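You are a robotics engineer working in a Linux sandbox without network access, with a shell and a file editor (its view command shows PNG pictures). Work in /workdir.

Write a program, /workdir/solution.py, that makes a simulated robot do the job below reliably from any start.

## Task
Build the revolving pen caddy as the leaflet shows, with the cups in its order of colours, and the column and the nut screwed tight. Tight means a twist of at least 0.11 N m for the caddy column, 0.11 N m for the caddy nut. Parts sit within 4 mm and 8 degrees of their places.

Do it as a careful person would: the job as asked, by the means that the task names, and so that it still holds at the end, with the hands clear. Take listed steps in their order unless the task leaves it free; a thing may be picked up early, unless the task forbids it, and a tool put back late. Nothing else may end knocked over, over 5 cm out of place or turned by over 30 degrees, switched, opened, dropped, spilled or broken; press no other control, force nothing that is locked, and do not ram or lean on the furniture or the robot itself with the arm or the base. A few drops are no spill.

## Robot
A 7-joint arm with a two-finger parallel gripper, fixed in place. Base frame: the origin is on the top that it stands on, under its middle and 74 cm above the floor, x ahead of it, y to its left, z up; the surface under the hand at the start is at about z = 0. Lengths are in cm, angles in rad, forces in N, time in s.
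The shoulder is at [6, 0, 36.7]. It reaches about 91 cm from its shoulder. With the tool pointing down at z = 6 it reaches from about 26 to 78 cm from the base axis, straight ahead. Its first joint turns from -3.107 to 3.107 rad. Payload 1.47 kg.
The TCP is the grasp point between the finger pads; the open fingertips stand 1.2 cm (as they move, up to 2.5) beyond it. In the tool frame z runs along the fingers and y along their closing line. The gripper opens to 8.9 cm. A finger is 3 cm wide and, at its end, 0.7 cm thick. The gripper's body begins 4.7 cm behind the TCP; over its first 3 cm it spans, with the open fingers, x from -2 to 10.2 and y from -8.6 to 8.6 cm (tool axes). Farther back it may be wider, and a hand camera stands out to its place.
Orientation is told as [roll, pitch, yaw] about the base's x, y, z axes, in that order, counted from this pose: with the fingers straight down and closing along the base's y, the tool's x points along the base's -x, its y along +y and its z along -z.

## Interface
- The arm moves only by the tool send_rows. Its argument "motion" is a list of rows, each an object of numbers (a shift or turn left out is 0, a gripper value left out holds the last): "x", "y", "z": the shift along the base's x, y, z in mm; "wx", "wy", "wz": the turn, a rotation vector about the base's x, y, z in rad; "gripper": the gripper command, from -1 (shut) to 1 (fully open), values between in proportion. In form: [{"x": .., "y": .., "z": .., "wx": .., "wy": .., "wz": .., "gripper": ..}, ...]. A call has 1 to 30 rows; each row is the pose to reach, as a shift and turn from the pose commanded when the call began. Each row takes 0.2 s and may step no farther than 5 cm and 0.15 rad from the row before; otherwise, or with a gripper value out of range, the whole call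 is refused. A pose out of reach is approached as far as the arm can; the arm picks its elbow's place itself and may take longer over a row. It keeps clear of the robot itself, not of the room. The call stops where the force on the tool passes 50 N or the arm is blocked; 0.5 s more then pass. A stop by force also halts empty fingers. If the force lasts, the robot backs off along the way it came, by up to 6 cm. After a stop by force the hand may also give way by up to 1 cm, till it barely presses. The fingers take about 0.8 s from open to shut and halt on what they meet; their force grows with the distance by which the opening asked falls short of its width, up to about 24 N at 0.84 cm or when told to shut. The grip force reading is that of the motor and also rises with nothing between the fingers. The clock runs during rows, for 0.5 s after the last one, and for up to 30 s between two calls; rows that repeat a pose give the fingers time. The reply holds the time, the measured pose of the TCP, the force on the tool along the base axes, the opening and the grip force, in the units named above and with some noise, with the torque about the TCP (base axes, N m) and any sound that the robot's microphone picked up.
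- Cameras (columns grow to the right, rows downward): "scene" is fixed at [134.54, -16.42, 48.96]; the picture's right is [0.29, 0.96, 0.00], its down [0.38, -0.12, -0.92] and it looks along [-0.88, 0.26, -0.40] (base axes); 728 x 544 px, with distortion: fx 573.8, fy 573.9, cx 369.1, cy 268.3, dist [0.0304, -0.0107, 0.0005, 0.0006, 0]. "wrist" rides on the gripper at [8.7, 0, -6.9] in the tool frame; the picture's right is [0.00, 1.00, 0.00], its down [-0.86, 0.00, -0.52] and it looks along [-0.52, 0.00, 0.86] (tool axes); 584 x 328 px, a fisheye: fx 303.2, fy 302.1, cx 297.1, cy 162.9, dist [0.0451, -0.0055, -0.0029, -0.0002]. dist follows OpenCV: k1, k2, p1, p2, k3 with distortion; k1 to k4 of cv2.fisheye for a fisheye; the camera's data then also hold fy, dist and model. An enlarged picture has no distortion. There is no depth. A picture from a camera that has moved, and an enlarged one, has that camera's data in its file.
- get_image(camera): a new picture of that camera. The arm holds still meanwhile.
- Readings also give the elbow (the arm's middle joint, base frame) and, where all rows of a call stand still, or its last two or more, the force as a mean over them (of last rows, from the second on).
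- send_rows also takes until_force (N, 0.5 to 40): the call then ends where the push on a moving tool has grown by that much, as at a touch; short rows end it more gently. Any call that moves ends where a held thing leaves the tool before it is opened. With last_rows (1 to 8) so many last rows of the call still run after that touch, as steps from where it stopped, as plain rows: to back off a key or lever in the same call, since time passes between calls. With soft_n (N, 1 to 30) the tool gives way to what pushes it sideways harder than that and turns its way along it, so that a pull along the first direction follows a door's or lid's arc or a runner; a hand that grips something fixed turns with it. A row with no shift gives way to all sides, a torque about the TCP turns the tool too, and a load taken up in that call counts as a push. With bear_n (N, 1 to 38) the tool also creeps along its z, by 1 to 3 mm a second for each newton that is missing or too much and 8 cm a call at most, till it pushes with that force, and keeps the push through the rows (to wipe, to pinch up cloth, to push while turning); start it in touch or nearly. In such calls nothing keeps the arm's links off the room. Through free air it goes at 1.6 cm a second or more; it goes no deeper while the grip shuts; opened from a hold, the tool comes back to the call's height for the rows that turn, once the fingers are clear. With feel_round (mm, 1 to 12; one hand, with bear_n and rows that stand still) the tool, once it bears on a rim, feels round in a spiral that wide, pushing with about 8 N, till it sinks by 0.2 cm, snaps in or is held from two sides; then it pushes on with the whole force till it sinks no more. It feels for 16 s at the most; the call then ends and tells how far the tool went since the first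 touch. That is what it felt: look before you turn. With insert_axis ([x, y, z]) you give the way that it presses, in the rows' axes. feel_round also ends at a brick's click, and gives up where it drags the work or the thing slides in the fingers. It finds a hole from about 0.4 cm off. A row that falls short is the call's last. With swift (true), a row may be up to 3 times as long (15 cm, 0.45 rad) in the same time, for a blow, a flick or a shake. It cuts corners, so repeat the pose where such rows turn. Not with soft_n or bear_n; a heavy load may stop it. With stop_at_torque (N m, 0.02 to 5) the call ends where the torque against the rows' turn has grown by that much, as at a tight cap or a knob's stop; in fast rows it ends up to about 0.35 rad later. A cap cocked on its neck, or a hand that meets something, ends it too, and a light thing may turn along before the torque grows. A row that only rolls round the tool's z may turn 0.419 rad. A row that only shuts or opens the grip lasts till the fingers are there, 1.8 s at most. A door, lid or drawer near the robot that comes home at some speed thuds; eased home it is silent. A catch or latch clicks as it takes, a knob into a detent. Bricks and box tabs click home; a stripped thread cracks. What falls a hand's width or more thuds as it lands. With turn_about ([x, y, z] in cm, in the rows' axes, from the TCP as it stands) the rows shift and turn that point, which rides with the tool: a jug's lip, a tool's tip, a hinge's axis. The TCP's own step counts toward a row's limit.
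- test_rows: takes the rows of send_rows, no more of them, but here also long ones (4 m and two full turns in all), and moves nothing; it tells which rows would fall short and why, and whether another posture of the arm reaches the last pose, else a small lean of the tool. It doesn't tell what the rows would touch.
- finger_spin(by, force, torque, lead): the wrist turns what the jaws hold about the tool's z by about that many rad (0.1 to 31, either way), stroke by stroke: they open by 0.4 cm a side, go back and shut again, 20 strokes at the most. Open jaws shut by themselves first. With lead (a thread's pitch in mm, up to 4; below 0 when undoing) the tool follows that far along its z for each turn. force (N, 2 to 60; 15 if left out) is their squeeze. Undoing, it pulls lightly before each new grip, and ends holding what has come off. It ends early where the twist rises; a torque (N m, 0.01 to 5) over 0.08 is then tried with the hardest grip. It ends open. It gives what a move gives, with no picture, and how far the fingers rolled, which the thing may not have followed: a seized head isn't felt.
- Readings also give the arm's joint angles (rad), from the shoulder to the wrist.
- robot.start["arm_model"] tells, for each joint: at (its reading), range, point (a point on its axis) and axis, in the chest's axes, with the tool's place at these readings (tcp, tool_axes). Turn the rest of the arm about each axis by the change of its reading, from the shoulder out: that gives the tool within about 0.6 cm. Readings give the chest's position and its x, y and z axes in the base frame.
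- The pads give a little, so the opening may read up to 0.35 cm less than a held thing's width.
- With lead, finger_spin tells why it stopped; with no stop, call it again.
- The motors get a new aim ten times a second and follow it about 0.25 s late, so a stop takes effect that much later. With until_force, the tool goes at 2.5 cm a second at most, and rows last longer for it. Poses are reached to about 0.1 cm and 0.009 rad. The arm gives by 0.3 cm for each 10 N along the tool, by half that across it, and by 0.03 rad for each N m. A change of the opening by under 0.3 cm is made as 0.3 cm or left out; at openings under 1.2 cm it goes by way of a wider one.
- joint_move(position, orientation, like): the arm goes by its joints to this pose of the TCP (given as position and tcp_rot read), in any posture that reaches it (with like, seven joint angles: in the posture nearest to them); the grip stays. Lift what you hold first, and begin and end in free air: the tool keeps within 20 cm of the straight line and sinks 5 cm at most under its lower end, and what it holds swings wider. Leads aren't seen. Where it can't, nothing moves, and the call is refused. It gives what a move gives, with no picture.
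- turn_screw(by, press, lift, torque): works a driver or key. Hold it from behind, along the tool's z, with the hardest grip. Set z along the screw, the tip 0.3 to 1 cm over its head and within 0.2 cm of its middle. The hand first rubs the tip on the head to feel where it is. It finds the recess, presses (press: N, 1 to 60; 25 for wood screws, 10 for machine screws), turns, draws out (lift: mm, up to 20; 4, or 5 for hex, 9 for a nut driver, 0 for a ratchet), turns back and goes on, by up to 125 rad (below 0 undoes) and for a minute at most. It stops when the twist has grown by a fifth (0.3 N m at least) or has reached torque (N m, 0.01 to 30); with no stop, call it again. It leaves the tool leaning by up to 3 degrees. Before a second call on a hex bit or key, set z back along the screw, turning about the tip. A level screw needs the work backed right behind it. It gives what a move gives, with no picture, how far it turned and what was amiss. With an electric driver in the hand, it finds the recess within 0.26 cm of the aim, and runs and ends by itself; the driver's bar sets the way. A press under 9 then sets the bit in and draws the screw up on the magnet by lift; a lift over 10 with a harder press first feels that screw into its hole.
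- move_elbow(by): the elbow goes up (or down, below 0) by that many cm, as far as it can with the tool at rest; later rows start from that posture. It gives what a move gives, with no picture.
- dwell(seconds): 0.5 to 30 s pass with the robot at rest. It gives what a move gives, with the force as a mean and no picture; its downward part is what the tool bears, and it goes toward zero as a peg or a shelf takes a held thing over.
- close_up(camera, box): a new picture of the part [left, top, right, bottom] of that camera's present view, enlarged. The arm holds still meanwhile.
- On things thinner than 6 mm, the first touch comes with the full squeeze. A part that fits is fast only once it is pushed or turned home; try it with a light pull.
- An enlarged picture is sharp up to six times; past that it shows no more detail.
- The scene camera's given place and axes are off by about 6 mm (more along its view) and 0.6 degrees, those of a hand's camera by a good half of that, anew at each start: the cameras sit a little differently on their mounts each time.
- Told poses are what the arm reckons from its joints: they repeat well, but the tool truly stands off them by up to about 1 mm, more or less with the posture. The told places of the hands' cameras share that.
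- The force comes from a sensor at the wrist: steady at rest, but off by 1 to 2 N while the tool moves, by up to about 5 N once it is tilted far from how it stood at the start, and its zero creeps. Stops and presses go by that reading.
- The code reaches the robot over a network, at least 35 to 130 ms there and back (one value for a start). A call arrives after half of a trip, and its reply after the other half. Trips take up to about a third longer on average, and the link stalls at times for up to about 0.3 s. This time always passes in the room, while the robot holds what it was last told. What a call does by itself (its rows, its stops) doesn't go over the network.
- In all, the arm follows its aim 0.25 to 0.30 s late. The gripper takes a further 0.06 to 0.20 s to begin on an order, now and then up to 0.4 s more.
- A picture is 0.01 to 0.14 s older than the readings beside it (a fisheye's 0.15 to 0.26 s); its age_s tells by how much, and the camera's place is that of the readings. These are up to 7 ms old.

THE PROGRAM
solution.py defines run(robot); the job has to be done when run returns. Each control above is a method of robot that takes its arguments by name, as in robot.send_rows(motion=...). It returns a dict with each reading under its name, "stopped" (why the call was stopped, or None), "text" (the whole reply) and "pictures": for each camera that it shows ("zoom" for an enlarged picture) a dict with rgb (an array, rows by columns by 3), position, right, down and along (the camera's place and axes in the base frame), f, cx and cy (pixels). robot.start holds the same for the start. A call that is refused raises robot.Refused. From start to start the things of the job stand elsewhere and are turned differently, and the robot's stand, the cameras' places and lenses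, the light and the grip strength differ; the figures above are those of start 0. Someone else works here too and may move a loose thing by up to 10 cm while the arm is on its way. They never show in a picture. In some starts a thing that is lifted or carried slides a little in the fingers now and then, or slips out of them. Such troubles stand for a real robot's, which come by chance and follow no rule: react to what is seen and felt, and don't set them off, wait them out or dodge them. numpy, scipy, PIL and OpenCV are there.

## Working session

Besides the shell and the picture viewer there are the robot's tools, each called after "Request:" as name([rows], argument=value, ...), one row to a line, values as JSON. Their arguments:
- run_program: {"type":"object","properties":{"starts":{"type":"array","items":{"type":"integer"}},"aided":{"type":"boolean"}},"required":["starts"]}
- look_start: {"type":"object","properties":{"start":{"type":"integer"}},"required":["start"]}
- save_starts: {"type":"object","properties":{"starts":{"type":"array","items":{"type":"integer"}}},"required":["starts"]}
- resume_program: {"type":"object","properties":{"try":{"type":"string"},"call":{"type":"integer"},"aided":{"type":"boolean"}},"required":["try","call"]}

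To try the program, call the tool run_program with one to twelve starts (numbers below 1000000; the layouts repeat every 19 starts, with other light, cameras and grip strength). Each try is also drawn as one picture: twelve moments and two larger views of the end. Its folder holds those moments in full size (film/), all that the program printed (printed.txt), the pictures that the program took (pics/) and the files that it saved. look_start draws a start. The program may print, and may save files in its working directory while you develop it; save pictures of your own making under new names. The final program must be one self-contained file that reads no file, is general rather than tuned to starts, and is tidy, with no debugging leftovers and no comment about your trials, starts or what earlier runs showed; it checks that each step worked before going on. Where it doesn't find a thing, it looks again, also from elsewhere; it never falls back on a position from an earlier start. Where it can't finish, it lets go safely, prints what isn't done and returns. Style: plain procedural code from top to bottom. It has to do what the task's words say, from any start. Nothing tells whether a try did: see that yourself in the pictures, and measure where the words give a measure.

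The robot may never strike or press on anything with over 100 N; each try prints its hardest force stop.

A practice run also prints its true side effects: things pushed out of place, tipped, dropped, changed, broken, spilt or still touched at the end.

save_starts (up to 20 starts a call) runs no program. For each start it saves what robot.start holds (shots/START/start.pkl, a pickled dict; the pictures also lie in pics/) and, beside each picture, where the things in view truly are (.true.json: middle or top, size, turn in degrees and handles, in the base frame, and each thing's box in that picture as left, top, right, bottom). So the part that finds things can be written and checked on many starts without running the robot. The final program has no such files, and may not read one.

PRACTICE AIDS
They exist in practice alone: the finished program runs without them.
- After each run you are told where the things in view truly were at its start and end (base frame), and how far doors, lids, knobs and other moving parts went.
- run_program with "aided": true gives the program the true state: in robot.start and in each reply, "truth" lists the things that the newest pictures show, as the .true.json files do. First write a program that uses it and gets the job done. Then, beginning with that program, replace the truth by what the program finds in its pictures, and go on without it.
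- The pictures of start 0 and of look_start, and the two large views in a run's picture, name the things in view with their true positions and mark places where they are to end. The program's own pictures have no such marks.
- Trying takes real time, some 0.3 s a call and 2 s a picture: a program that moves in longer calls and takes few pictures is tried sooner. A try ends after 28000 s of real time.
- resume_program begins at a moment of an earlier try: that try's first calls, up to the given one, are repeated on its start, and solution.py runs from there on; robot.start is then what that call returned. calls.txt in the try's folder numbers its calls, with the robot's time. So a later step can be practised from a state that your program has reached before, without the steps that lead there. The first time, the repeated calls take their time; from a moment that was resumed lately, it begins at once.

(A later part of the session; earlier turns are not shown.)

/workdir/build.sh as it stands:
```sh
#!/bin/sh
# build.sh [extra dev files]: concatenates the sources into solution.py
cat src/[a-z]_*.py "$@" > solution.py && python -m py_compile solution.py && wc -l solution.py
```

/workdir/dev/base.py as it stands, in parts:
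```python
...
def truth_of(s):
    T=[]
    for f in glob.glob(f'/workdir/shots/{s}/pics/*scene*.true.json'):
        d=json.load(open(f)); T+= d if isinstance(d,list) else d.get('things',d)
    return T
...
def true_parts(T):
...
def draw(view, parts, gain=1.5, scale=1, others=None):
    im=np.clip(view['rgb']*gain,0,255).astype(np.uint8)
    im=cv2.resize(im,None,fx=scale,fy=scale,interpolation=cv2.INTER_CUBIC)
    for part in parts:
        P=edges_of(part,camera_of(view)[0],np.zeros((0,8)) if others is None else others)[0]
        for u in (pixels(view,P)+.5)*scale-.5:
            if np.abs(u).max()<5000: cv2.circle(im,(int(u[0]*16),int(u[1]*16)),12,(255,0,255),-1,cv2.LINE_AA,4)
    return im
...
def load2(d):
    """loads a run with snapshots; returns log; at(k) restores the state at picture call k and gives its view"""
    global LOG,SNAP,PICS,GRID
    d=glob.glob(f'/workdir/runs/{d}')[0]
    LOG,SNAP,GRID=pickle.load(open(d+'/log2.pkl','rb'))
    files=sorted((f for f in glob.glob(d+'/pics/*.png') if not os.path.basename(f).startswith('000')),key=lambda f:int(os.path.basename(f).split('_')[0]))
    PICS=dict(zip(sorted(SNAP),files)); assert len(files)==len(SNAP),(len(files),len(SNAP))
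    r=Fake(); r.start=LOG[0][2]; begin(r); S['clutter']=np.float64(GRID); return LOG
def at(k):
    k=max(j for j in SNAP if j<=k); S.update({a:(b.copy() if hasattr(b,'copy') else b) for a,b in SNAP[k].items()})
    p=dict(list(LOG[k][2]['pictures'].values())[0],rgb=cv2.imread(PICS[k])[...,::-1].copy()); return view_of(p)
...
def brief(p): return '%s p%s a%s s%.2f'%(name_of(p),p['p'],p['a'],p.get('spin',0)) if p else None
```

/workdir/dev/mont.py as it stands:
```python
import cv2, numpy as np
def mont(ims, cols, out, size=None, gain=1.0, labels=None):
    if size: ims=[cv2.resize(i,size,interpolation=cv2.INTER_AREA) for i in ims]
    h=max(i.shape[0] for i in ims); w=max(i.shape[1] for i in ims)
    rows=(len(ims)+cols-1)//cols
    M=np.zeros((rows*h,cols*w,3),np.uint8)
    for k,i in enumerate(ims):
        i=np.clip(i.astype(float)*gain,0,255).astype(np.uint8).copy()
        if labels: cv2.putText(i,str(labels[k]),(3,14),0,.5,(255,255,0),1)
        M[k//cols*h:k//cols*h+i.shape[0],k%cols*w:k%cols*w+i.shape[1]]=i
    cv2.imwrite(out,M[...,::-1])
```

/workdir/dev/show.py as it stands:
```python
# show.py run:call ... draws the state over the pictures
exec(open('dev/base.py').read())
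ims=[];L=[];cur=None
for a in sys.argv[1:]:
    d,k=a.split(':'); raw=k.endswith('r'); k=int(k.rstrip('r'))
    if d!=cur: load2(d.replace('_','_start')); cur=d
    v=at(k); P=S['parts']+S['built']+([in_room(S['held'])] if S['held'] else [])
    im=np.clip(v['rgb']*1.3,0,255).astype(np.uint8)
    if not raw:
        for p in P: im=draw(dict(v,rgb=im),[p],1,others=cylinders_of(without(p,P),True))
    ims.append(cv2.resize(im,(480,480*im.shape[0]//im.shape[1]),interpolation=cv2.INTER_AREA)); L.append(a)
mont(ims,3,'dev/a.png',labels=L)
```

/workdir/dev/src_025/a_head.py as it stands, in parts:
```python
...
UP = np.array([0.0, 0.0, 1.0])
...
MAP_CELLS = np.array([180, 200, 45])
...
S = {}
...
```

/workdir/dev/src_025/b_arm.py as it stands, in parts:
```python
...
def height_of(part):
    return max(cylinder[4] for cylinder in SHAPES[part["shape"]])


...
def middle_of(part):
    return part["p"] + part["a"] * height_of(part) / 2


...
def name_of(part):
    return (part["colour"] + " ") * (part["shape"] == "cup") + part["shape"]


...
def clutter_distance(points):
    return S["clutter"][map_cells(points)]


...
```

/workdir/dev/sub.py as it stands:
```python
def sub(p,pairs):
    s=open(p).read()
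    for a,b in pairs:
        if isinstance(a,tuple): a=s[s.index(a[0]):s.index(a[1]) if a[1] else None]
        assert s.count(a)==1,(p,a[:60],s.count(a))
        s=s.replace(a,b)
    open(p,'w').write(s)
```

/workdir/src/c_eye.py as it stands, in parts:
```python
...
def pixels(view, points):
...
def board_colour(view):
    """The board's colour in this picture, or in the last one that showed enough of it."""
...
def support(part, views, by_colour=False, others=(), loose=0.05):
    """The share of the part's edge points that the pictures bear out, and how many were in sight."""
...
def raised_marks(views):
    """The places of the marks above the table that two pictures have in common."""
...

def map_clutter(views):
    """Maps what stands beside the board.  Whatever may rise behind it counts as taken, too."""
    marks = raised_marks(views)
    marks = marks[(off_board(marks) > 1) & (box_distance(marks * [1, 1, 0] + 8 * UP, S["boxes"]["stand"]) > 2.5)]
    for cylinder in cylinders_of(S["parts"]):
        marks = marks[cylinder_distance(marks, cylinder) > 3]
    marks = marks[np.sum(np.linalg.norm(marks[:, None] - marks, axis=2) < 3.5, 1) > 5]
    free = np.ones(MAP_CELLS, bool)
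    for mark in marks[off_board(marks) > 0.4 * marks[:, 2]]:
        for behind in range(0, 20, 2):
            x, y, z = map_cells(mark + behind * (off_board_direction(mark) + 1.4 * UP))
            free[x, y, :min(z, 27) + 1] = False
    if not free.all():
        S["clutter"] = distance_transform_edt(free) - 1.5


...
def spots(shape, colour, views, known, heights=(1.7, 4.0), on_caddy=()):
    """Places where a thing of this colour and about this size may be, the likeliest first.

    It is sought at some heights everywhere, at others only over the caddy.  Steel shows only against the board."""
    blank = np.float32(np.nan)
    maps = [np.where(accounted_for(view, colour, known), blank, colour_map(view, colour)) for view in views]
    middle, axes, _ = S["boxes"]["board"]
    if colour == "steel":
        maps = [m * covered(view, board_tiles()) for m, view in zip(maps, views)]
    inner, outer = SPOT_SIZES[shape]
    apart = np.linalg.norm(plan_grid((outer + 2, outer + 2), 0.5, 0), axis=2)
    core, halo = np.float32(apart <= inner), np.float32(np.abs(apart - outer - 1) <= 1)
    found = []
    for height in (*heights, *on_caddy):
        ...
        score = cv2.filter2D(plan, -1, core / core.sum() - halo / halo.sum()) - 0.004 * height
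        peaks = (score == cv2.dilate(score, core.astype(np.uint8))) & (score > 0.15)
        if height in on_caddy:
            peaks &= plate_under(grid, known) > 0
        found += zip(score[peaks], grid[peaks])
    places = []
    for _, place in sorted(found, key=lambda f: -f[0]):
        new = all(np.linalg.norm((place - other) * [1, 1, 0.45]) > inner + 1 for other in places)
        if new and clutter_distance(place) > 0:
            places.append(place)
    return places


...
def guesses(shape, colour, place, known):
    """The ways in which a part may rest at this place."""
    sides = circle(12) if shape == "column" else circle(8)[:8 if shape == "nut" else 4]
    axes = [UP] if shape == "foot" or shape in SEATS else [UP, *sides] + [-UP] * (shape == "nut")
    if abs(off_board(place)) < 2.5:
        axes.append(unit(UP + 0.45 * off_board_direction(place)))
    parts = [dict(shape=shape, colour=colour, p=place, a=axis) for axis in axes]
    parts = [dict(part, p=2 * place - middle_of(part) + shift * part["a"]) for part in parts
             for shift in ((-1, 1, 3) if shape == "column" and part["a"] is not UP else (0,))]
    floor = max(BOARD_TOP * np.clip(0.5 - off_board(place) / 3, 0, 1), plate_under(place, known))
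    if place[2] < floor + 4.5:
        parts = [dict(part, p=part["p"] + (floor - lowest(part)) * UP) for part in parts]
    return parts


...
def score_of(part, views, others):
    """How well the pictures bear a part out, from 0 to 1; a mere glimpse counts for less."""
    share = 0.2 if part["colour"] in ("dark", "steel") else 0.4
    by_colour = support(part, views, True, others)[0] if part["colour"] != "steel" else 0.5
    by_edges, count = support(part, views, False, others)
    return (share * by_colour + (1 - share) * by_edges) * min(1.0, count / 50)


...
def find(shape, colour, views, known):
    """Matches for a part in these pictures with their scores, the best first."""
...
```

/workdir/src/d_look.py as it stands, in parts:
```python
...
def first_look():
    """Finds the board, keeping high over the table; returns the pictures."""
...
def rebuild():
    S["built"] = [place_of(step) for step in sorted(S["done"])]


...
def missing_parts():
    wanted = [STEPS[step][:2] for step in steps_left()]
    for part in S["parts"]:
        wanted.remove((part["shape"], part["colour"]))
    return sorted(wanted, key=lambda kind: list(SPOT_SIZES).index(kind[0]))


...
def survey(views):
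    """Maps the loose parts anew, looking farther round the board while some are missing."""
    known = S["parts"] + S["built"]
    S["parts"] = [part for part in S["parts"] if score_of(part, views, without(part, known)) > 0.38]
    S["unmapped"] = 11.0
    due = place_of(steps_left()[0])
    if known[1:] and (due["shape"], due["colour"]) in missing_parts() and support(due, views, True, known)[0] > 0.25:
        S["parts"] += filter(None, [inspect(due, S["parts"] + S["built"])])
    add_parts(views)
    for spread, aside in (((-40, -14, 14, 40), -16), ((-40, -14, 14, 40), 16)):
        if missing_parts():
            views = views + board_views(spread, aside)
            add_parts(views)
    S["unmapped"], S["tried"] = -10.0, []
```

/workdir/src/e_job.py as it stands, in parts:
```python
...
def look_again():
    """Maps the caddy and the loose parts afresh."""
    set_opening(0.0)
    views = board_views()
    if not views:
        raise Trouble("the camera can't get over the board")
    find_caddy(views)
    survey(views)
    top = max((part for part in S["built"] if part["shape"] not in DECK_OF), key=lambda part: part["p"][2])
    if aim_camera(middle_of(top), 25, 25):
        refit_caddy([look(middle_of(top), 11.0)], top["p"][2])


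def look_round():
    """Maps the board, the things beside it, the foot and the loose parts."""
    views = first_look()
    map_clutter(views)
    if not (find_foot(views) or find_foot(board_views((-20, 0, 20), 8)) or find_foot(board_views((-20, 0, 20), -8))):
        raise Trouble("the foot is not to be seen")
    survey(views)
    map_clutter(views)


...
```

```bash
cd /workdir && sed -n 200,380p src/b_arm.py; cat src/a_head.py
```

```text
def room_distance(points, cylinders, near):
    """Distance from points to the table, the boxes of the map and the cylinders; exact up to near."""
    distance = np.minimum(points[..., 2], clutter_distance(points))
    flat = points.reshape(-1, 3)
    low, high = flat.min(0), flat.max(0)
    for box in S["boxes"].values():
        if np.linalg.norm(box[0] - np.clip(box[0], low, high)) < np.linalg.norm(box[2]) + near:
            distance = np.minimum(distance, box_distance(points, box))
    for cylinder in cylinders:
        if np.linalg.norm(cylinder[:3] - np.clip(cylinder[:3], low, high)) < np.hypot(*cylinder[6:]) + near:
            distance = np.minimum(distance, cylinder_distance(points, cylinder))
    return distance


def off_board(points):
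    """How far outside the board's rim these points lie; below 0 inside."""
    middle, axes, _ = S["boxes"]["board"]
    return (np.abs((points - middle) @ axes)[..., :2] - BOARD_HALF).max(-1)


def off_board_direction(place):
    return circle(24)[np.argmax(off_board(place + circle(24)))]


def hand_room(p, R, balls, cylinders):
    """The free room round each ball at each pose, beyond the gap that it has to keep."""
    points = p[:, None] + balls[:, :3] @ R.transpose(0, 2, 1)
    return room_distance(points, np.vstack([cylinders, S["posts"]]), 9.0) - balls[:, 3] - balls[:, 4]


def funnel_room(p, R, balls):
    """How far each ball is within the space known to be free: high up, or in a funnel over the board."""
    points = p[:, None] + balls[:, :3] @ R.transpose(0, 2, 1)
    room = points[..., 2] - 29
    if "board" in S["boxes"]:
        funnel = 0.57 * points[..., 2] - 0.82 * off_board(points)
        room = np.maximum(room, np.minimum(funnel, points[..., 2] - S["unmapped"]))
    return room - balls[:, 3]


def arm_room(q, cylinders):
    """The free room round the elbow, the forearm and the wrist in each posture."""
    pivots = forward(q)[2]
    share = np.array([0.0, 0.35, 0.7, 1.0])[:, None]
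    points = pivots[:, None, 3] * (1 - share) + pivots[:, None, 4] * share
    room = (room_distance(points, cylinders, 12.0) - [8.0, 7.0, 7.0, 8.0]).min(1)
    return np.minimum(room, cylinder_distance(points, S["posts"][-1]).min(1) - 5.0)


def carried_balls(opening):
    held = S["held"]
    return np.vstack([hand_balls(opening)] + ([part_balls(held)] if held else []))


# ---------------------------------------------------------------- moving

def note(reply):
    """Keeps the readings of a reply."""
    S["p"], S["q"] = np.array(reply["position"], float), np.array(reply["joint angles"], float)
    S["R"] = Rotation.from_euler("xyz", reply["tcp_rot"]).as_matrix() @ TOOL_DOWN
    S["opening"] = reply["grip_width"]
    S["force"] = np.array(reply.get("mean force", reply["contact_force"]), float)
    return reply


def row(shift, spin=(0, 0, 0)):
    return dict(zip(("x", "y", "z", "wx", "wy", "wz"), map(float, np.r_[10 * np.array(shift), spin])))


def set_opening(opening):
    return note(S["robot"].send_rows(motion=[{"gripper": float(np.clip(2 * opening / FULL_OPENING - 1, -1, 1))}]))


def slide(p, R=None, step=3.0, **guards):
    """Moves the tool along a straight line; returns why it was stopped, or None."""
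    R = S["R"] if R is None else R
    shift, spin = p - S["p"], Rotation.from_matrix(R @ S["R"].T).as_rotvec()
    count = int(np.clip(np.ceil(max(np.linalg.norm(shift) / step, np.linalg.norm(spin) / 0.12)), 1, 30))
    rows = [row(shift * i / count, spin * i / count) for i in range(1, count + 1)]
    return note(S["robot"].send_rows(motion=rows, **guards))["stopped"]


def way_is_clear(start, end, balls, cylinders, gap):
    """Whether the joints can go straight from one posture to the other."""
    count = int(np.abs((end - start) * [3, 3, 2, 2, 1.5, 1.5, 0.6]).max() / 0.07) + 3
    share = np.linspace(0, 1, count)
    q = start + (end - start) * share[:, None]
    p, R = forward(q)[:2]
    room = np.minimum(hand_room(p, R, balls, cylinders).min(1), arm_room(q, cylinders))
    gone = np.r_[0, np.cumsum(np.linalg.norm(np.diff(p, axis=0), axis=1))]
    for free, wanted, grace in ((room, gap, 0.3), (funnel_room(p, R, balls).min(1), 0.0, 1.0)):
        near_ends = np.minimum(free[0] + 0.1 * gone, free[-1] + 0.1 * (gone[-1] - gone)) - grace
        if np.any(free < np.minimum(wanted, near_ends)):
            return False
    return True


def ladder(q):
    """Postures that lead up from this one: straight up at first, then to a high one with the tool down."""
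    p, R = [v[0] for v in forward(q)[:2]]
    rises = np.array([3.0, 7.0, 12.0])[:, None] * UP
    above, usable = postures(p + rises, np.tile(R, (3, 1, 1)), np.tile(q, (3, 1)))
    rungs = [q, *above[usable & (np.abs(above - q).max(1) < 1.0) & (p[2] < 35)]]
    high = np.array([q[0], -0.2 * np.cos(q[2]), q[2], 1.75, 0.0, 1.59, q[6]])
    return rungs + [rungs[-1] + share * (high - rungs[-1]) for share in (0.25, 0.6, 1.0)]


def shortest_way(q):
    """The postures on the shortest clear way to this one, or None."""
    balls, cylinders = carried_balls(S["opening"]), cylinders_of(S["parts"] + S["built"])
    nodes = np.array(ladder(S["q"]) + ladder(q)[::-1])
    places = forward(nodes)[0]
    ways, reached = [(0.0, [0])], set()
    while ways:
        length, way = heapq.heappop(ways)
        if way[-1] in reached or (len(way) > 1 and not way_is_clear(*nodes[way[-2:]], balls, cylinders, 2.0)):
            continue
        if way[-1] == len(nodes) - 1:
            return nodes[way]
        reached.add(way[-1])
        for k in range(way[-1] + 1, len(nodes)):
            heapq.heappush(ways, (length + 2 + np.linalg.norm(places[k] - places[way[-1]]), way + [k]))
    return None


def follow(q):
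    """Leads the tool by rows along the way that it has when the joints go straight to this posture."""
    share = np.linspace(0, 1, int(np.abs(q - S["q"]) @ [2, 2, 2, 1.5, 1, 1, 1] / 0.11) + 2)[1:, None]
    poses = list(zip(*forward(S["q"] + (q - S["q"]) * share)[:2]))
    for first in range(0, len(poses), 20):
        rows = [row(p - S["p"], Rotation.from_matrix(R @ S["R"].T).as_rotvec()) for p, R in poses[first:first + 20]]
        reply = note(S["robot"].send_rows(motion=rows))
        if reply["stopped"]:
            break
    return reply


def joint_move(q, pose=None):
    """Goes straight to a posture; tells whether the arm got there."""
    p, R = pose or [v[0] for v in forward(q)[:2]]
    angles = Rotation.from_matrix(R @ TOOL_DOWN).as_euler("xyz")
    try:
        reply = note(S["robot"].joint_move(position=p.tolist(), orientation=angles.tolist(), like=q.tolist()))
    except S["robot"].Refused:
        reply = follow(q)
    if reply["stopped"]:
        raise Trouble("the move was stopped: " + reply["stopped"])
    return np.linalg.norm(p - S["p"]) < 1.5 and turn_between(S["R"], R) < 6


def travel(p, R, q):
    """Goes to a pose in free air, keeping clear of all that is on the map; tells whether there was a way."""
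    way = shortest_way(q)
    S["shunned"].append(q)
    if way is not None:
        stops = [a + (b - a) * share for a, b in zip(way, way[1:])
                 for share in np.linspace(0, 1, 2 + int(abs(b[0] - a[0]) / 1.2))[1:]]
        if all(joint_move(stop) for stop in stops[:-1]) and joint_move(q, (p, R)):
            S["shunned"].pop()
            return True
    return False


def posture_cost(q):
    """A cost for postures near those with which something went wrong."""
    return sum(3 * np.exp(-np.sum((q - other) ** 2, 1) / 0.15) for other in S["shunned"])


def begin(robot):
    S.clear()
    S.update(robot=robot, parts=[], built=[], done=set(), held=None, spins={})
    S.update(mount=np.zeros(6), unmapped=13.0, shunned=[], tried=[])
    S["lean back"], S["clutter"] = -0.72, np.full(MAP_CELLS, 99.0)
    S["boxes"] = {"stand": (np.array([0.0, 3.5, 8.2]), np.eye(3), np.array([14.0, 17.5, 1.8]))}
    S["posts"] = np.array([[6, 0, 27, 0, 0, 1, 6.8, 17], [0, 0, 3.3, 0, 0, 1, 13, 3.3],
                           [-10, 17.5, 60, 0, 0, 1, 3.5, 50]], float)
    load_arm(robot.start)
    note(robot.start)
"""Builds the revolving pen caddy.

The hand camera maps the kit.  Each part is then measured, gripped, measured again in the
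fingers, lowered into its place under a force guard and checked in a last picture.  A part that
lies on its side, or stands where the large deck has to go, is first stood up on a free spot.
Lengths are in cm.  A part's pose is the middle "p" of its underside and its axis "a".
"""
import contextlib
import functools
import heapq
import itertools

import cv2
import numpy as np
from scipy.ndimage import distance_transform_edt
from scipy.spatial.transform import Rotation

UP = np.array([0.0, 0.0, 1.0])
TOOL_DOWN = np.diag([-1.0, 1.0, -1.0])
CAMERA_AT = np.array([8.7, 0.0, -6.9])
CAMERA_AXES = np.array([[0.0, 1.0, 0.0], [-0.8556, 0.0, -0.5176], [-0.5176, 0.0, 0.8556]])
CUBE = np.array(list(itertools.product((-1.0, 1.0), repeat=3)))
FULL_OPENING = 8.9
BOARD_HALF = np.array([33.8, 16.3])
BOARD_TOP = 0.9
BLOCK_HALF = np.array([2.65, 2.65, 3.0])
BLOCK_FLOOR = 1.3
MAP_CORNER = np.array([-70.0, -100.0, 0.0])
MAP_CELLS = np.array([180, 200, 45])

# How far the hand lifts a part and pushes one clear, how high a screwed part stands as its thread takes, and its twist.
RISE = 8.5
PUSH = 5.0
THREAD = 0.92
TWIST = 0.16

# How far a fit may shift a part along three axes and turn it about them.
FREE = (3.0, 3.0, 3.0, 0.5, 0.5, 0.5)
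RESTING = (3.0, 3.0, 0.06, 0.025, 0.025, 0.5)
STANDING = (3.0, 3.0, 0.02, 0.002, 0.002, 0.5)
TURNING = (0.5, 0.5, 0.04, 0.002, 0.002, 0.1)


def seats(count, spread, outer, inner, floor, top, bevel):
    """The cylinders that make a deck's ring of rimmed seats."""
    return [(spread * np.cos(angle), spread * np.sin(angle), *rest)
            for angle in np.arange(count) * 2 * np.pi / count
            for rest in ((outer, floor, top, 0, 0), (-inner, floor, top, 0, bevel))]


# For each deck: its seats' count and distance from the axis, and their rims' radii, floor, top and bevel.
SEATS = {"large deck": (5, 6.62, 2.74, 2.51, 0.46, 1.24, 0.22), "small deck": (4, 3.71, 1.94, 1.72, 0.46, 1.25, 0.22)}

# Each shape is a list of cylinders: x, y, radius (below 0 for a hole), low and high end, and the ends' bevels.
SHAPES = {
    "board": [(0, 0, 0, 0, BOARD_TOP, 0, 0)],
    "foot": [(0, 0, 6.2, 0, 1.2, 0, 0), (0, 0, 0.7, 0.9, 7.15, 0, 0.12), (0, 0, 0.29, 7.0, 8.23, 0, 0.09)],
    "ring": [(0, 0, 2.1, 0, 1.18, 0, 0), (0, 0, -0.75, 0, 1.18, 0.14, 0.14)],
    "large deck": [(0, 0, 9.52, 0, 0.46, 0, 0), (0, 0, 1.6, 0.46, 3.17, 0, 0), (0, 0, -0.73, 0, 3.17, 0, 0)]
    + seats(*SEATS["large deck"]),
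    "collar": [(0, 0, 1.39, 0, 0.98, 0, 0), (0, 0, -0.74, 0, 0.98, 0.12, 0.12)],
    "column": [(0, 0, 1.1, 0, 7.53, 0, 0), (0, 0, 0.5, 7.53, 9.9, 0, 0.1), (0, 0, 0.3, 9.9, 11.0, 0, 0.11)],
    "cup": [(0, 0, 2.4, 0, 7.99, 0.17, 0), (0, 0, -2.17, 0.4, 7.99, 0, 0)],
    "small deck": [(0, 0, 5.81, 0, 0.46, 0, 0), (0, 0, 1.09, 0.46, 2.39, 0, 0), (0, 0, -0.54, 0, 2.39, 0, 0)]
    + seats(*SEATS["small deck"]),
    "nut": [(0, 0, 0.89, 0, 1.81, 0, 0), (0, 0, 1.52, 1.81, 3.7, 0.2, 0.3)],
    "pot": [(0, 0, 1.6, 0, 2.98, 0.19, 0), (0, 0, -1.37, 0.38, 2.98, 0, 0)],
}

# Seen from above, each shape fills a disc of the first radius and fits into one of the second.  Plainest first.
SPOT_SIZES = {"foot": (5.5, 6.5), "block": (2, 3.5), "cup": (2, 5.5), "ring": (2, 2.5), "pot": (1.5, 2.5),
              "large deck": (8.5, 10), "small deck": (5, 6), "collar": (1.5, 2), "nut": (1, 2.5), "column": (3.5, 6),
              "shoulder": (1, 2)}

# Hue in degrees, its tolerance and the saturation at which a colour begins, against the board's colour.
COLOURS = {"red": (1, 12, 0.45), "orange": (26, 13, 0.5), "yellow": (49, 11, 0.5), "brass": (45, 12, 0.25),
           "wood": (30, 14, 0.15), "green": (142, 24, 0.18), "teal": (181, 17, 0.18), "blue": (225, 26, 0.2)}

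# Where the pads may squeeze each shape: the radius there, and the lowest and highest level.
GRIP_ZONES = {"ring": (2.1, 0, 1.18), "large deck": (1.58, 1.3, 3.16), "collar": (1.39, 0, 0.98),
              "column": (1.1, 3.0, 7.5), "cup": (2.4, 0.3, 8.0), "small deck": (1.09, 1.3, 2.38),
              "nut": (1.52, 2.0, 3.4), "pot": (1.6, 0.2, 2.98)}

# The leaflet's steps: shape, colour, level in the caddy, how deep it goes over or into what takes it, and its seat.
CUP_ORDER = ("blue", "green", "yellow", "red", "orange")
STEPS = [("foot", "dark", 0.0, 0.0, None), ("ring", "blue", 1.6, 6.63, None), ("large deck", "white", 2.8, 5.43, None),
         ("collar", "brass", 6.0, 2.23, None), ("column", "steel", 7.1, 1.13, None),
         *[("cup", colour, 3.38, 0.66, seat) for seat, colour in enumerate(CUP_ORDER)],
         ("small deck", "white", 14.62, 3.5, None), ("nut", "dark", 17.0, 1.1, None),
         *[("pot", "teal", 15.18, 0.7, seat) for seat in range(4)]]
DECK_OF = {"cup": "large deck", "pot": "small deck"}
SCREWED = ("column", "nut")

# What is known at the moment: the robot, its last readings and the map of the table.
S = {}


class Trouble(Exception):
    """A step did not work."""


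class NoGrip(Trouble):
    """A part can't be gripped where it is now."""
```

```bash
cd /workdir && cp -r src dev/src_029 && python - <<'EOF'
exec(open('dev/sub.py').read())
sub('src/c_eye.py',[
('''def map_clutter(views):
    """Maps what stands beside the board.  Whatever may rise behind it counts as taken, too."""
    marks = raised_marks(views)
    marks = marks[(off_board''','''def map_clutter(marks):
    """Maps what stands beside the board, other than the kit.  Whatever may rise behind it counts as taken, too."""
    marks = marks[(off_board'''),
('''    marks = marks[np.sum(np.linalg.norm(marks[:, None] - marks, axis=2) < 3.5, 1) > 5]
''','''    S["marks"], marks = marks, marks[np.sum(np.linalg.norm(marks[:, None] - marks, axis=2) < 3.5, 1) > 5]
'''),
('''    if not free.all():
        S["clutter"] = distance_transform_edt(free) - 1.5
''','''    S["clutter"] = np.full(MAP_CELLS, 99.0) if free.all() else distance_transform_edt(free) - 1.5
'''),
('''    It is sought at some heights everywhere, at others only over the caddy.  Steel shows only against the board."""
''','''    It is sought at some heights everywhere, at others only over the caddy.  Steel shows only against the board.
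    Tall things such as the leaflet are left out; a low one beside the board may well be a part."""
'''),
('''        if new and clutter_distance(place) > 0:
''','''        if new and clutter_distance(np.r_[place[:2], 18.0]) > 0:
'''),
])
sub('src/d_look.py',[
('''    S["unmapped"], S["tried"] = -10.0, []''','''    map_clutter(S["marks"])
    S["unmapped"], S["tried"] = -10.0, []'''),
])
sub('src/e_job.py',[
('''    views = first_look()
    map_clutter(views)
''','''    views = first_look()
    map_clutter(raised_marks(views))
'''),
('''    survey(views)
    map_clutter(views)
''','''    map_clutter(raised_marks(views))
    survey(views)
'''),
])
EOF
cat > dev/t_survey.py <<'EOF'
"""first survey replayed offline; inspect is replaced by the truth"""
exec(open('/workdir/dev/base.py').read())
def one(run):
    global inspect, board_views
    load2(run); s=int(run.split('start')[1]); P=true_parts(truth_of(s%19))
    ks=sorted(SNAP); first=next(k for k in ks if LOG[k][0]=='close_up')
    wide=[k for k in ks if k<first and LOG[k][0]=='get_image']
    views=[at(k) for k in wide]
    at(next(k for k in ks if SNAP[k]['done'])); S['parts']=[]; S['done']={0}; rebuild()
    if 'block' in S['boxes']: del S['boxes']['block']
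    for v in views: board_colour(v)
    msg=[]
    def err(part):
        c=[np.linalg.norm(q['c']-middle_of(part)) for q in P if (q['shape'],q['colour'])==(part['shape'],part['colour'])]
        return min(c) if c else -1
    def inspect(part,others):
        ok=err(part)<3
        msg.append(('i:' if ok else 'FALSE:')+name_of(part))
        return dict(part,checked=True) if ok else None
    def board_views(*a):
        msg.append('MORE'); return []
    t=time.time()
    map_clutter(raised_marks(views)); survey(views)
    for part in S['parts']:
        if err(part)>1.0 and not part.get('checked'): msg.append('OFF %s %.1f'%(name_of(part),err(part)))
        d=clutter_distance(middle_of(part))
        if d<3: msg.append('CLUT %s %.1f'%(name_of(part),d))
    print(run, s%19, '%.0fs'%(time.time()-t), 'MISSING %s'%missing_parts() if missing_parts() else '', ' '.join(msg), flush=True)
for run in sys.argv[1:]: one(run)
EOF
ls runs | grep -E "^(016|023|024|028|029)" > /tmp/runs.txt; wc -l /tmp/runs.txt
(timeout 560 python dev/t_survey.py $(tac /tmp/runs.txt | awk 'NR%2==0') > /tmp/a.txt 2>&1 &) ; timeout 560 python dev/t_survey.py $(tac /tmp/runs.txt | awk 'NR%2==1') > /tmp/b.txt 2>&1; sleep 15; cat /tmp/a.txt /tmp/b.txt | sort | cut -c1-170
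```

```text
54 /tmp/runs.txt
016_start80 4 26s  i:collar
016_start84 8 14s  i:pot i:collar
016_start91 15 29s  i:collar
016_start93 17 28s  i:ring
016_start94 18 16s  i:red cup i:collar i:nut
016_start95 0 13s  i:pot
016_start97 2 22s  i:red cup i:pot i:collar
023_start108 13 13s  i:red cup i:pot i:pot
023_start109 14 10s  i:pot
023_start110 15 11s  i:collar
023_start111 16 42s  i:green cup i:red cup i:pot
023_start112 17 11s  i:ring
023_start113 18 15s  i:red cup i:collar i:nut
023_start114 0 28s  i:pot
023_start219 10 14s  i:pot i:collar i:nut
023_start230 2 14s  i:pot i:collar
023_start255 8 57s  i:pot i:collar
023_start272 6 14s  i:collar
024_start115 1 17s  i:green cup i:pot
024_start116 2 20s  i:pot i:collar
024_start117 3 11s  i:green cup
024_start118 4 33s  i:green cup i:collar
024_start119 5 11s  i:ring i:pot
024_start120 6 10s  i:collar
024_start121 7 22s  i:pot i:nut
024_start122 8 13s  i:pot i:collar
024_start123 9 9s  i:pot i:pot i:collar i:nut
024_start124 10 37s  i:pot i:collar i:nut
024_start125 11 26s  i:pot i:pot
028_start137 4 13s  i:green cup i:collar
028_start138 5 15s  i:ring i:pot
028_start139 6 15s  i:collar
028_start140 7 39s  i:pot i:nut
028_start141 8 24s  i:green cup i:red cup i:pot i:collar
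028_start142 9 9s  i:pot i:pot i:collar i:nut
028_start143 10 36s  i:orange cup i:pot i:collar i:nut
028_start144 11 11s  i:pot i:pot
028_start145 12 14s  
028_start146 13 34s  i:red cup i:orange cup i:pot i:pot
029_start147 14 13s  i:pot
029_start148 15 38s  i:collar
029_start149 16 44s  i:green cup i:red cup i:pot
029_start150 17 17s  i:ring
029_start151 18 14s  i:red cup i:collar i:nut
029_start152 0 17s  i:pot
029_start153 1 11s  i:green cup i:pot
029_start154 2 43s  i:pot i:small deck i:collar
029_start155 3 12s  i:green cup
029_start156 4 40s  i:green cup i:collar
029_start157 5 14s  i:ring i:pot
```

```bash
cd /workdir; for s in 147 148 155 156 157; do echo == $s; grep -B4 -A3 -E "TROUBLE" runs/029_start$s/events.txt | grep -v "no way to grip" | cut -c1-170 | head -16; done; grep -c . runs/029_start*/events.txt | tr '\n' ' '; grep -h -E "STOP|SOUND" runs/029_start*/events.txt | cut -c6-90 | sort | uniq -c | sort -rn | head
```

```text
== 147
 206 refit_caddy True [ 25.92 -44.88   0.9 ] [-2.45] 0.68 165
 206 is_seated green cup True 0.82 128 [0.02 0.03 0.06]
 210 measure yellow cup p[ 13.06 -31.21   0.93] t0 moved [0.07 0.09 0.02]
 214 is_between_fingers False 0.24 118 [-0.1   0.15  0.01]
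 216 TROUBLE the fingers missed the yellow cup
 229 refit_caddy True [ 25.85 -44.86   0.9 ] [-2.43] 0.65 341
 229 survey 9 missing []
 232 refit_caddy True [ 25.9  -44.86   0.9 ] [-2.44] 0.76 167
== 148
  67 measure large deck p[73.54 -4.69  0.92] t0 moved [-0.12  0.15  0.03]
  71 is_between_fingers True 0.68 598 [ 0.02 -0.01  0.03]
  73 grip large deck step 2 w 3.17 tilt 0.33 held [-0.02 -0.    3.91] [-0.01 -0.   -1.  ]
  74 STOP send_rows stopped in row 6: the held thing left the tool; the commanded pose is now the measured one
  74 TROUBLE the large deck is not in the fingers
  87 refit_caddy True [50.19 -3.57  0.9 ] [] 0.82 187
  87 survey 14 missing []
  90 refit_caddy True [50.08 -3.67  0.9 ] [] 0.85 79
== 155
 454 measure nut p[ 41.09 -14.76   0.87] t0 moved [-0.07 -0.01 -0.01]
 458 is_between_fingers True 0.83 86 [-0.02 -0.   -0.02]
 460 grip nut step 11 w 2.96 tilt 0.40 held [ 0.04 -0.    4.04] [-0.  0. -1.]
 461 STOP send_rows stopped in row 6: the held thing left the tool; the commanded pose is now the measured one
 461 TROUBLE the nut is not in the fingers
 474 refit_caddy True [36.61  9.92  0.9 ] [0.33 1.11] 0.61 975
 474 survey 5 missing []
 477 refit_caddy True [36.58 10.01  0.9 ] [0.33 1.11] 0.69 605
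== 156
 122 refit_caddy True [26.43  9.92  0.9 ] [0.52] 0.59 849
 122 is_seated large deck True 0.61 848 [ 0.   -0.02  0.1 ]
 126 measure collar p[ 44.09 -24.25   0.83] t35 moved [-0.02 -0.02  0.  ]
 130 is_between_fingers False 0.14 94 [ 0.05 -0.19 -0.01]
 132 TROUBLE the fingers missed the collar
 145 refit_caddy True [26.3  10.06  0.9 ] [0.55] 0.40 1724
 153 inspect collar p[ 38.85 -28.26  -0.  ] t0 -> collar p[ 38.9  -28.26   0.09] t0
 153 survey 13 missing []
== 157
 366 measure nut p[15.65 54.47  2.38] t89 moved [ 0.01 -0.02 -0.  ]
 370 is_between_fingers True 0.73 113 [-0.01 -0.03 -0.04]
 372 grip nut step None w 3.00 tilt 1.35 held [3.03 0.   1.97] [-1.    0.    0.01]
 374 STOP joint_move the held thing left the tool; the commanded pose is now the measured one
 374 TROUBLE the move was stopped: the held thing left the tool; the commanded pose is now the measured one
 387 refit_caddy True [21.58 28.85  0.9 ] [-0.16  1.92] 0.58 960
 387 survey 5 missing []
 390 refit_caddy True [21.68 28.86  0.9 ] [-0.16  1.92] 0.72 607
runs/029_start147/events.txt:161 runs/029_start148/events.txt:151 runs/029_start149/events.txt:195 runs/029_start150/events.txt:160 runs/029_start151/events.txt:159 runs/029_start152/events.txt:180 runs/029_start153/events.txt:167 runs/029_start154/events.txt:180 runs/029_start155/events.txt:182 runs/029_start156/events.txt:162 runs/029_start157/events.txt:173      22 STOP finger_spin the twist at the wrist rose to the torque asked for
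      2 STOP send_rows stopped in row 6: the held thing left the tool; the commanded pose is 
      1 STOP send_rows stopped in row 5: the held thing left the tool; the commanded pose is 
      1 STOP joint_move the held thing left the tool; the commanded pose is now the measured 
```

```bash
cd /workdir && timeout 400 python dev/t_survey.py 016_start77 016_start82 016_start88 016_start92; awk 'length>120' src/*.py | wc -l
```

```text
016_start77 1 27s  i:green cup i:pot i:collar
016_start82 6 13s  i:collar
016_start88 12 49s  i:green cup
016_start92 16 35s MISSING [('cup', 'red')] i:green cup FALSE:red cup FALSE:red cup FALSE:red cup i:pot MORE FALSE:red cup FALSE:red cup FALSE:red cup MORE FALSE:red cup FALSE:red cup FALSE:red cup
0
```

```bash
cd /workdir && grep -E "red cup" runs/016_start92/events.txt | head -5 | cut -c1-150; grep -E "yellow cup" runs/029_start147/events.txt | cut -c1-150; python dev/show.py 029_147:214 029_156:130 029_156:126
```

```text
  47 inspect red cup p[42.65 39.3   5.98] t8 -> red cup p[42.   39.31  0.9 ] t0
 332 measure red cup p[41.98 39.31  0.9 ] t0 moved [-0.01 -0.   -0.01]
 338 grip red cup step 8 w 4.71 tilt 8.20 held [ 0.32 -0.    8.  ] [-0.14  0.   -0.99]
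 346 lower red cup -0.05 True
 351 is_seated red cup True 0.86 112 [0.05 0.13 0.01]
 210 measure yellow cup p[ 13.06 -31.21   0.93] t0 moved [0.07 0.09 0.02]
 216 TROUBLE the fingers missed the yellow cup
 236 measure yellow cup p[  6.31 -26.53   0.93] t0 moved [ 0.11 -0.01  0.02]
 242 grip yellow cup step 7 w 4.73 tilt 0.29 held [ 0.01 -0.    8.03] [-0.  0. -1.]
 251 lower yellow cup 0.04 True
 256 is_seated yellow cup True 0.88 122 [-0.09 -0.05  0.06]
 522 is_seated yellow cup True 0.91 177 [-0.04 -0.05  0.06]
```

View /workdir/dev/a.png

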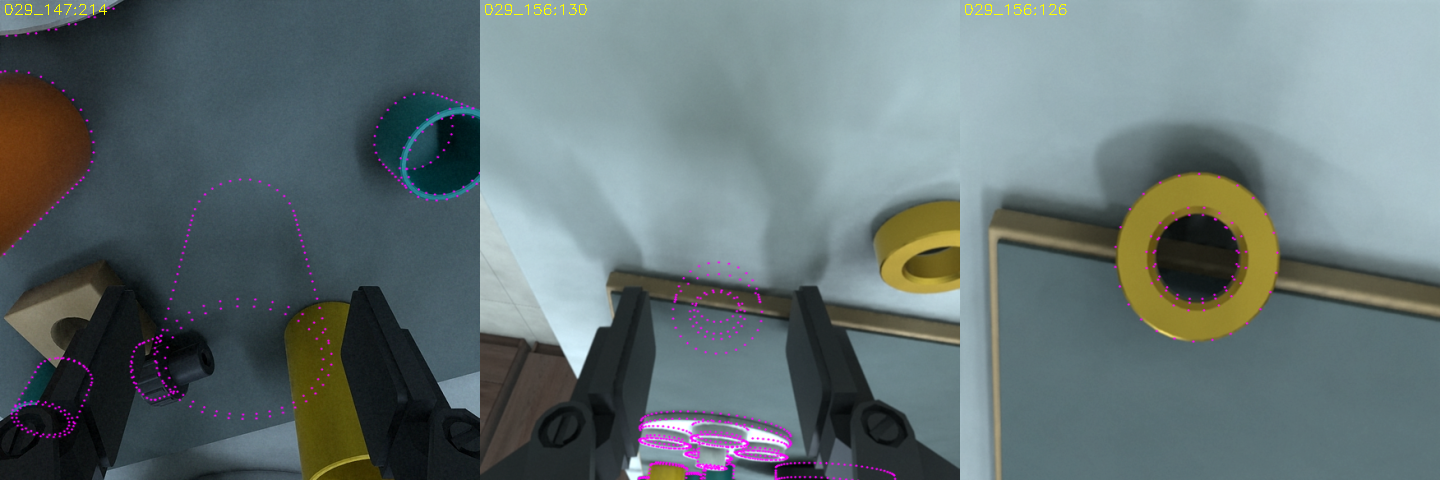

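```bash
cd /workdir && sed -e "s/msg.append(('i:' if ok else 'FALSE:')+name_of(part))/msg.append(('i:' if ok else 'FALSE:')+brief(part)+'\\\\n')/" dev/t_survey.py > /tmp/ts.py && timeout 400 python /tmp/ts.py 016_start92; cat > /tmp/t2.py <<'EOF'
exec(open('/workdir/dev/base.py').read())
load2('016_start92'); ks=sorted(SNAP); first=next(k for k in ks if LOG[k][0]=='close_up')
views=[at(k) for k in ks if k<first and LOG[k][0]=='get_image']
at(next(k for k in ks if SNAP[k]['done'])); S['parts']=[]
for v in views: board_colour(v)
print(spots('cup','red',views,S['built'],(1.7,4.,7.),(11.,17.))[:6])
for p,s in find('cup','red',views,S['built']): print(brief(p),round(s,2))
true=dict(shape='cup',colour='red',p=np.array([42,39.3,.9]),a=UP)
print(score_of(true,views,[]), [ (round(support(true,[v],True)[0],2),round(support(true,[v])[0],2),support(true,[v])[1]) for v in views])
ims=[]
for v in views:
    u=pixels(v,middle_of(true))
    if 0<u[0]<584 and 0<u[1]<328:
        im=draw(v,[true],scale=2); x,y=int(2*u[0]),int(2*u[1]); ims.append(cv2.copyMakeBorder(im,150,150,150,150,0)[y:y+300,x:x+300])
cv2.imwrite('/workdir/dev/a.png',np.hstack(ims)[...,::-1])
EOF
python /tmp/t2.py
```

```text
016_start92 16 37s MISSING [('cup', 'red')] i:green cup p[48.74 28.44  3.56] a[-0.22 -0.04  0.98] s0.00
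 FALSE:red cup p[42.66 39.31  5.97] a[-0.08 -0.11  0.99] s0.00
 FALSE:red cup p[ 2.62 53.1  -0.13] a[ 0.02 -0.    1.  ] s0.11
 FALSE:red cup p[11.15 43.31 10.86] a[0.08 0.94 0.35] s-0.07
 i:pot p[54.2   5.26  0.36] a[0.37 0.02 0.93] s0.05
 MORE FALSE:red cup p[42.66 39.31  5.97] a[-0.08 -0.11  0.99] s0.00
 FALSE:red cup p[ 2.62 53.1  -0.13] a[ 0.02 -0.    1.  ] s0.11
 FALSE:red cup p[11.15 43.31 10.86] a[0.08 0.94 0.35] s-0.07
 MORE FALSE:red cup p[42.66 39.31  5.97] a[-0.08 -0.11  0.99] s0.00
 FALSE:red cup p[ 2.62 53.1  -0.13] a[ 0.02 -0.    1.  ] s0.11
 FALSE:red cup p[11.15 43.31 10.86] a[0.08 0.94 0.35] s-0.07

[array([42.23, 39.74,  7.05]), array([ 3.72, 51.73,  1.79]), array([ 7.72, 48.73,  7.08])]
red cup p[42.66 39.31  5.97] a[-0.08 -0.11  0.99] s0.00 0.35
red cup p[ 2.62 53.1  -0.13] a[ 0.02 -0.    1.  ] s0.11 0.2
red cup p[11.15 43.31 10.86] a[0.08 0.94 0.35] s-0.07 0.2
0.48873972445047553 [(np.float64(0.0), np.float64(0.0), 0), (np.float64(0.0), np.float64(0.0), 0), (np.float64(0.52), np.float64(0.47), 134), (np.float64(0.55), np.float64(0.46), 135), (np.float64(0.18), np.float64(0.56), 16), (np.float64(0.0), np.float64(0.0), 0), (np.float64(0.0), np.float64(0.0), 0)]
```

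View /workdir/dev/a.png

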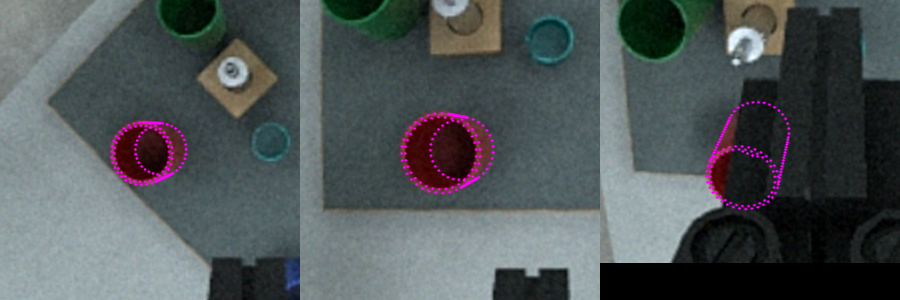

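```bash
cd /workdir && python - <<'EOF'
exec(open('dev/sub.py').read())
sub('src/c_eye.py',[('''    if place[2] < floor + 4.5:
''','''    if place[2] < floor + max(4.5, height_of(parts[0])):
''')])
EOF
(timeout 570 python dev/t_survey.py $(cat /tmp/runs.txt | awk 'NR%2==0') > /tmp/a.txt 2>&1 &) ; timeout 570 python dev/t_survey.py $(cat /tmp/runs.txt | awk 'NR%2==1') > /tmp/b.txt 2>&1; sleep 5; cat /tmp/a.txt /tmp/b.txt | wc -l; cat /tmp/a.txt /tmp/b.txt | sort | grep -E "cup|FALSE|OFF|MISS|CLUT|MORE|Error" | cut -c1-170
```

```text
48
016_start77 1 28s  i:green cup i:pot i:collar
016_start88 12 52s  i:green cup
016_start94 18 17s  i:red cup i:collar i:nut
016_start97 2 25s  i:red cup i:pot i:collar
023_start108 13 13s  i:red cup i:pot i:pot
023_start111 16 44s  i:green cup i:red cup i:pot
023_start113 18 18s  i:red cup i:collar i:nut
024_start115 1 18s  i:green cup i:pot
024_start117 3 12s  i:green cup
024_start118 4 36s  i:green cup i:collar
028_start137 4 14s  i:green cup i:collar
028_start141 8 26s  i:green cup i:red cup i:pot i:collar
028_start143 10 38s  i:orange cup i:pot i:collar i:nut
028_start146 13 38s  i:red cup i:orange cup i:pot i:pot
029_start149 16 46s  i:green cup i:red cup i:pot
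029_start151 18 17s  i:red cup i:collar i:nut
029_start153 1 12s  i:green cup i:pot
029_start155 3 12s  i:green cup
```

```bash
cd /workdir && cat /tmp/a.txt /tmp/b.txt | cut -d' ' -f1 | sort > /tmp/done.txt; rest=$(comm -23 /tmp/runs.txt /tmp/done.txt); echo $rest; timeout 500 python dev/t_survey.py $rest 016_start92 | cut -c1-170; ./build.sh dev/tail.py
```

```text
029_start148 029_start150 029_start152 029_start154 029_start156 029_start157
029_start148 15 37s  i:collar
029_start150 17 19s  i:ring
029_start152 0 18s  i:pot
029_start154 2 43s  i:pot i:small deck i:collar
029_start156 4 42s  i:green cup i:collar
029_start157 5 13s  i:ring i:pot
016_start92 16 33s  i:pot
2058 solution.py
```

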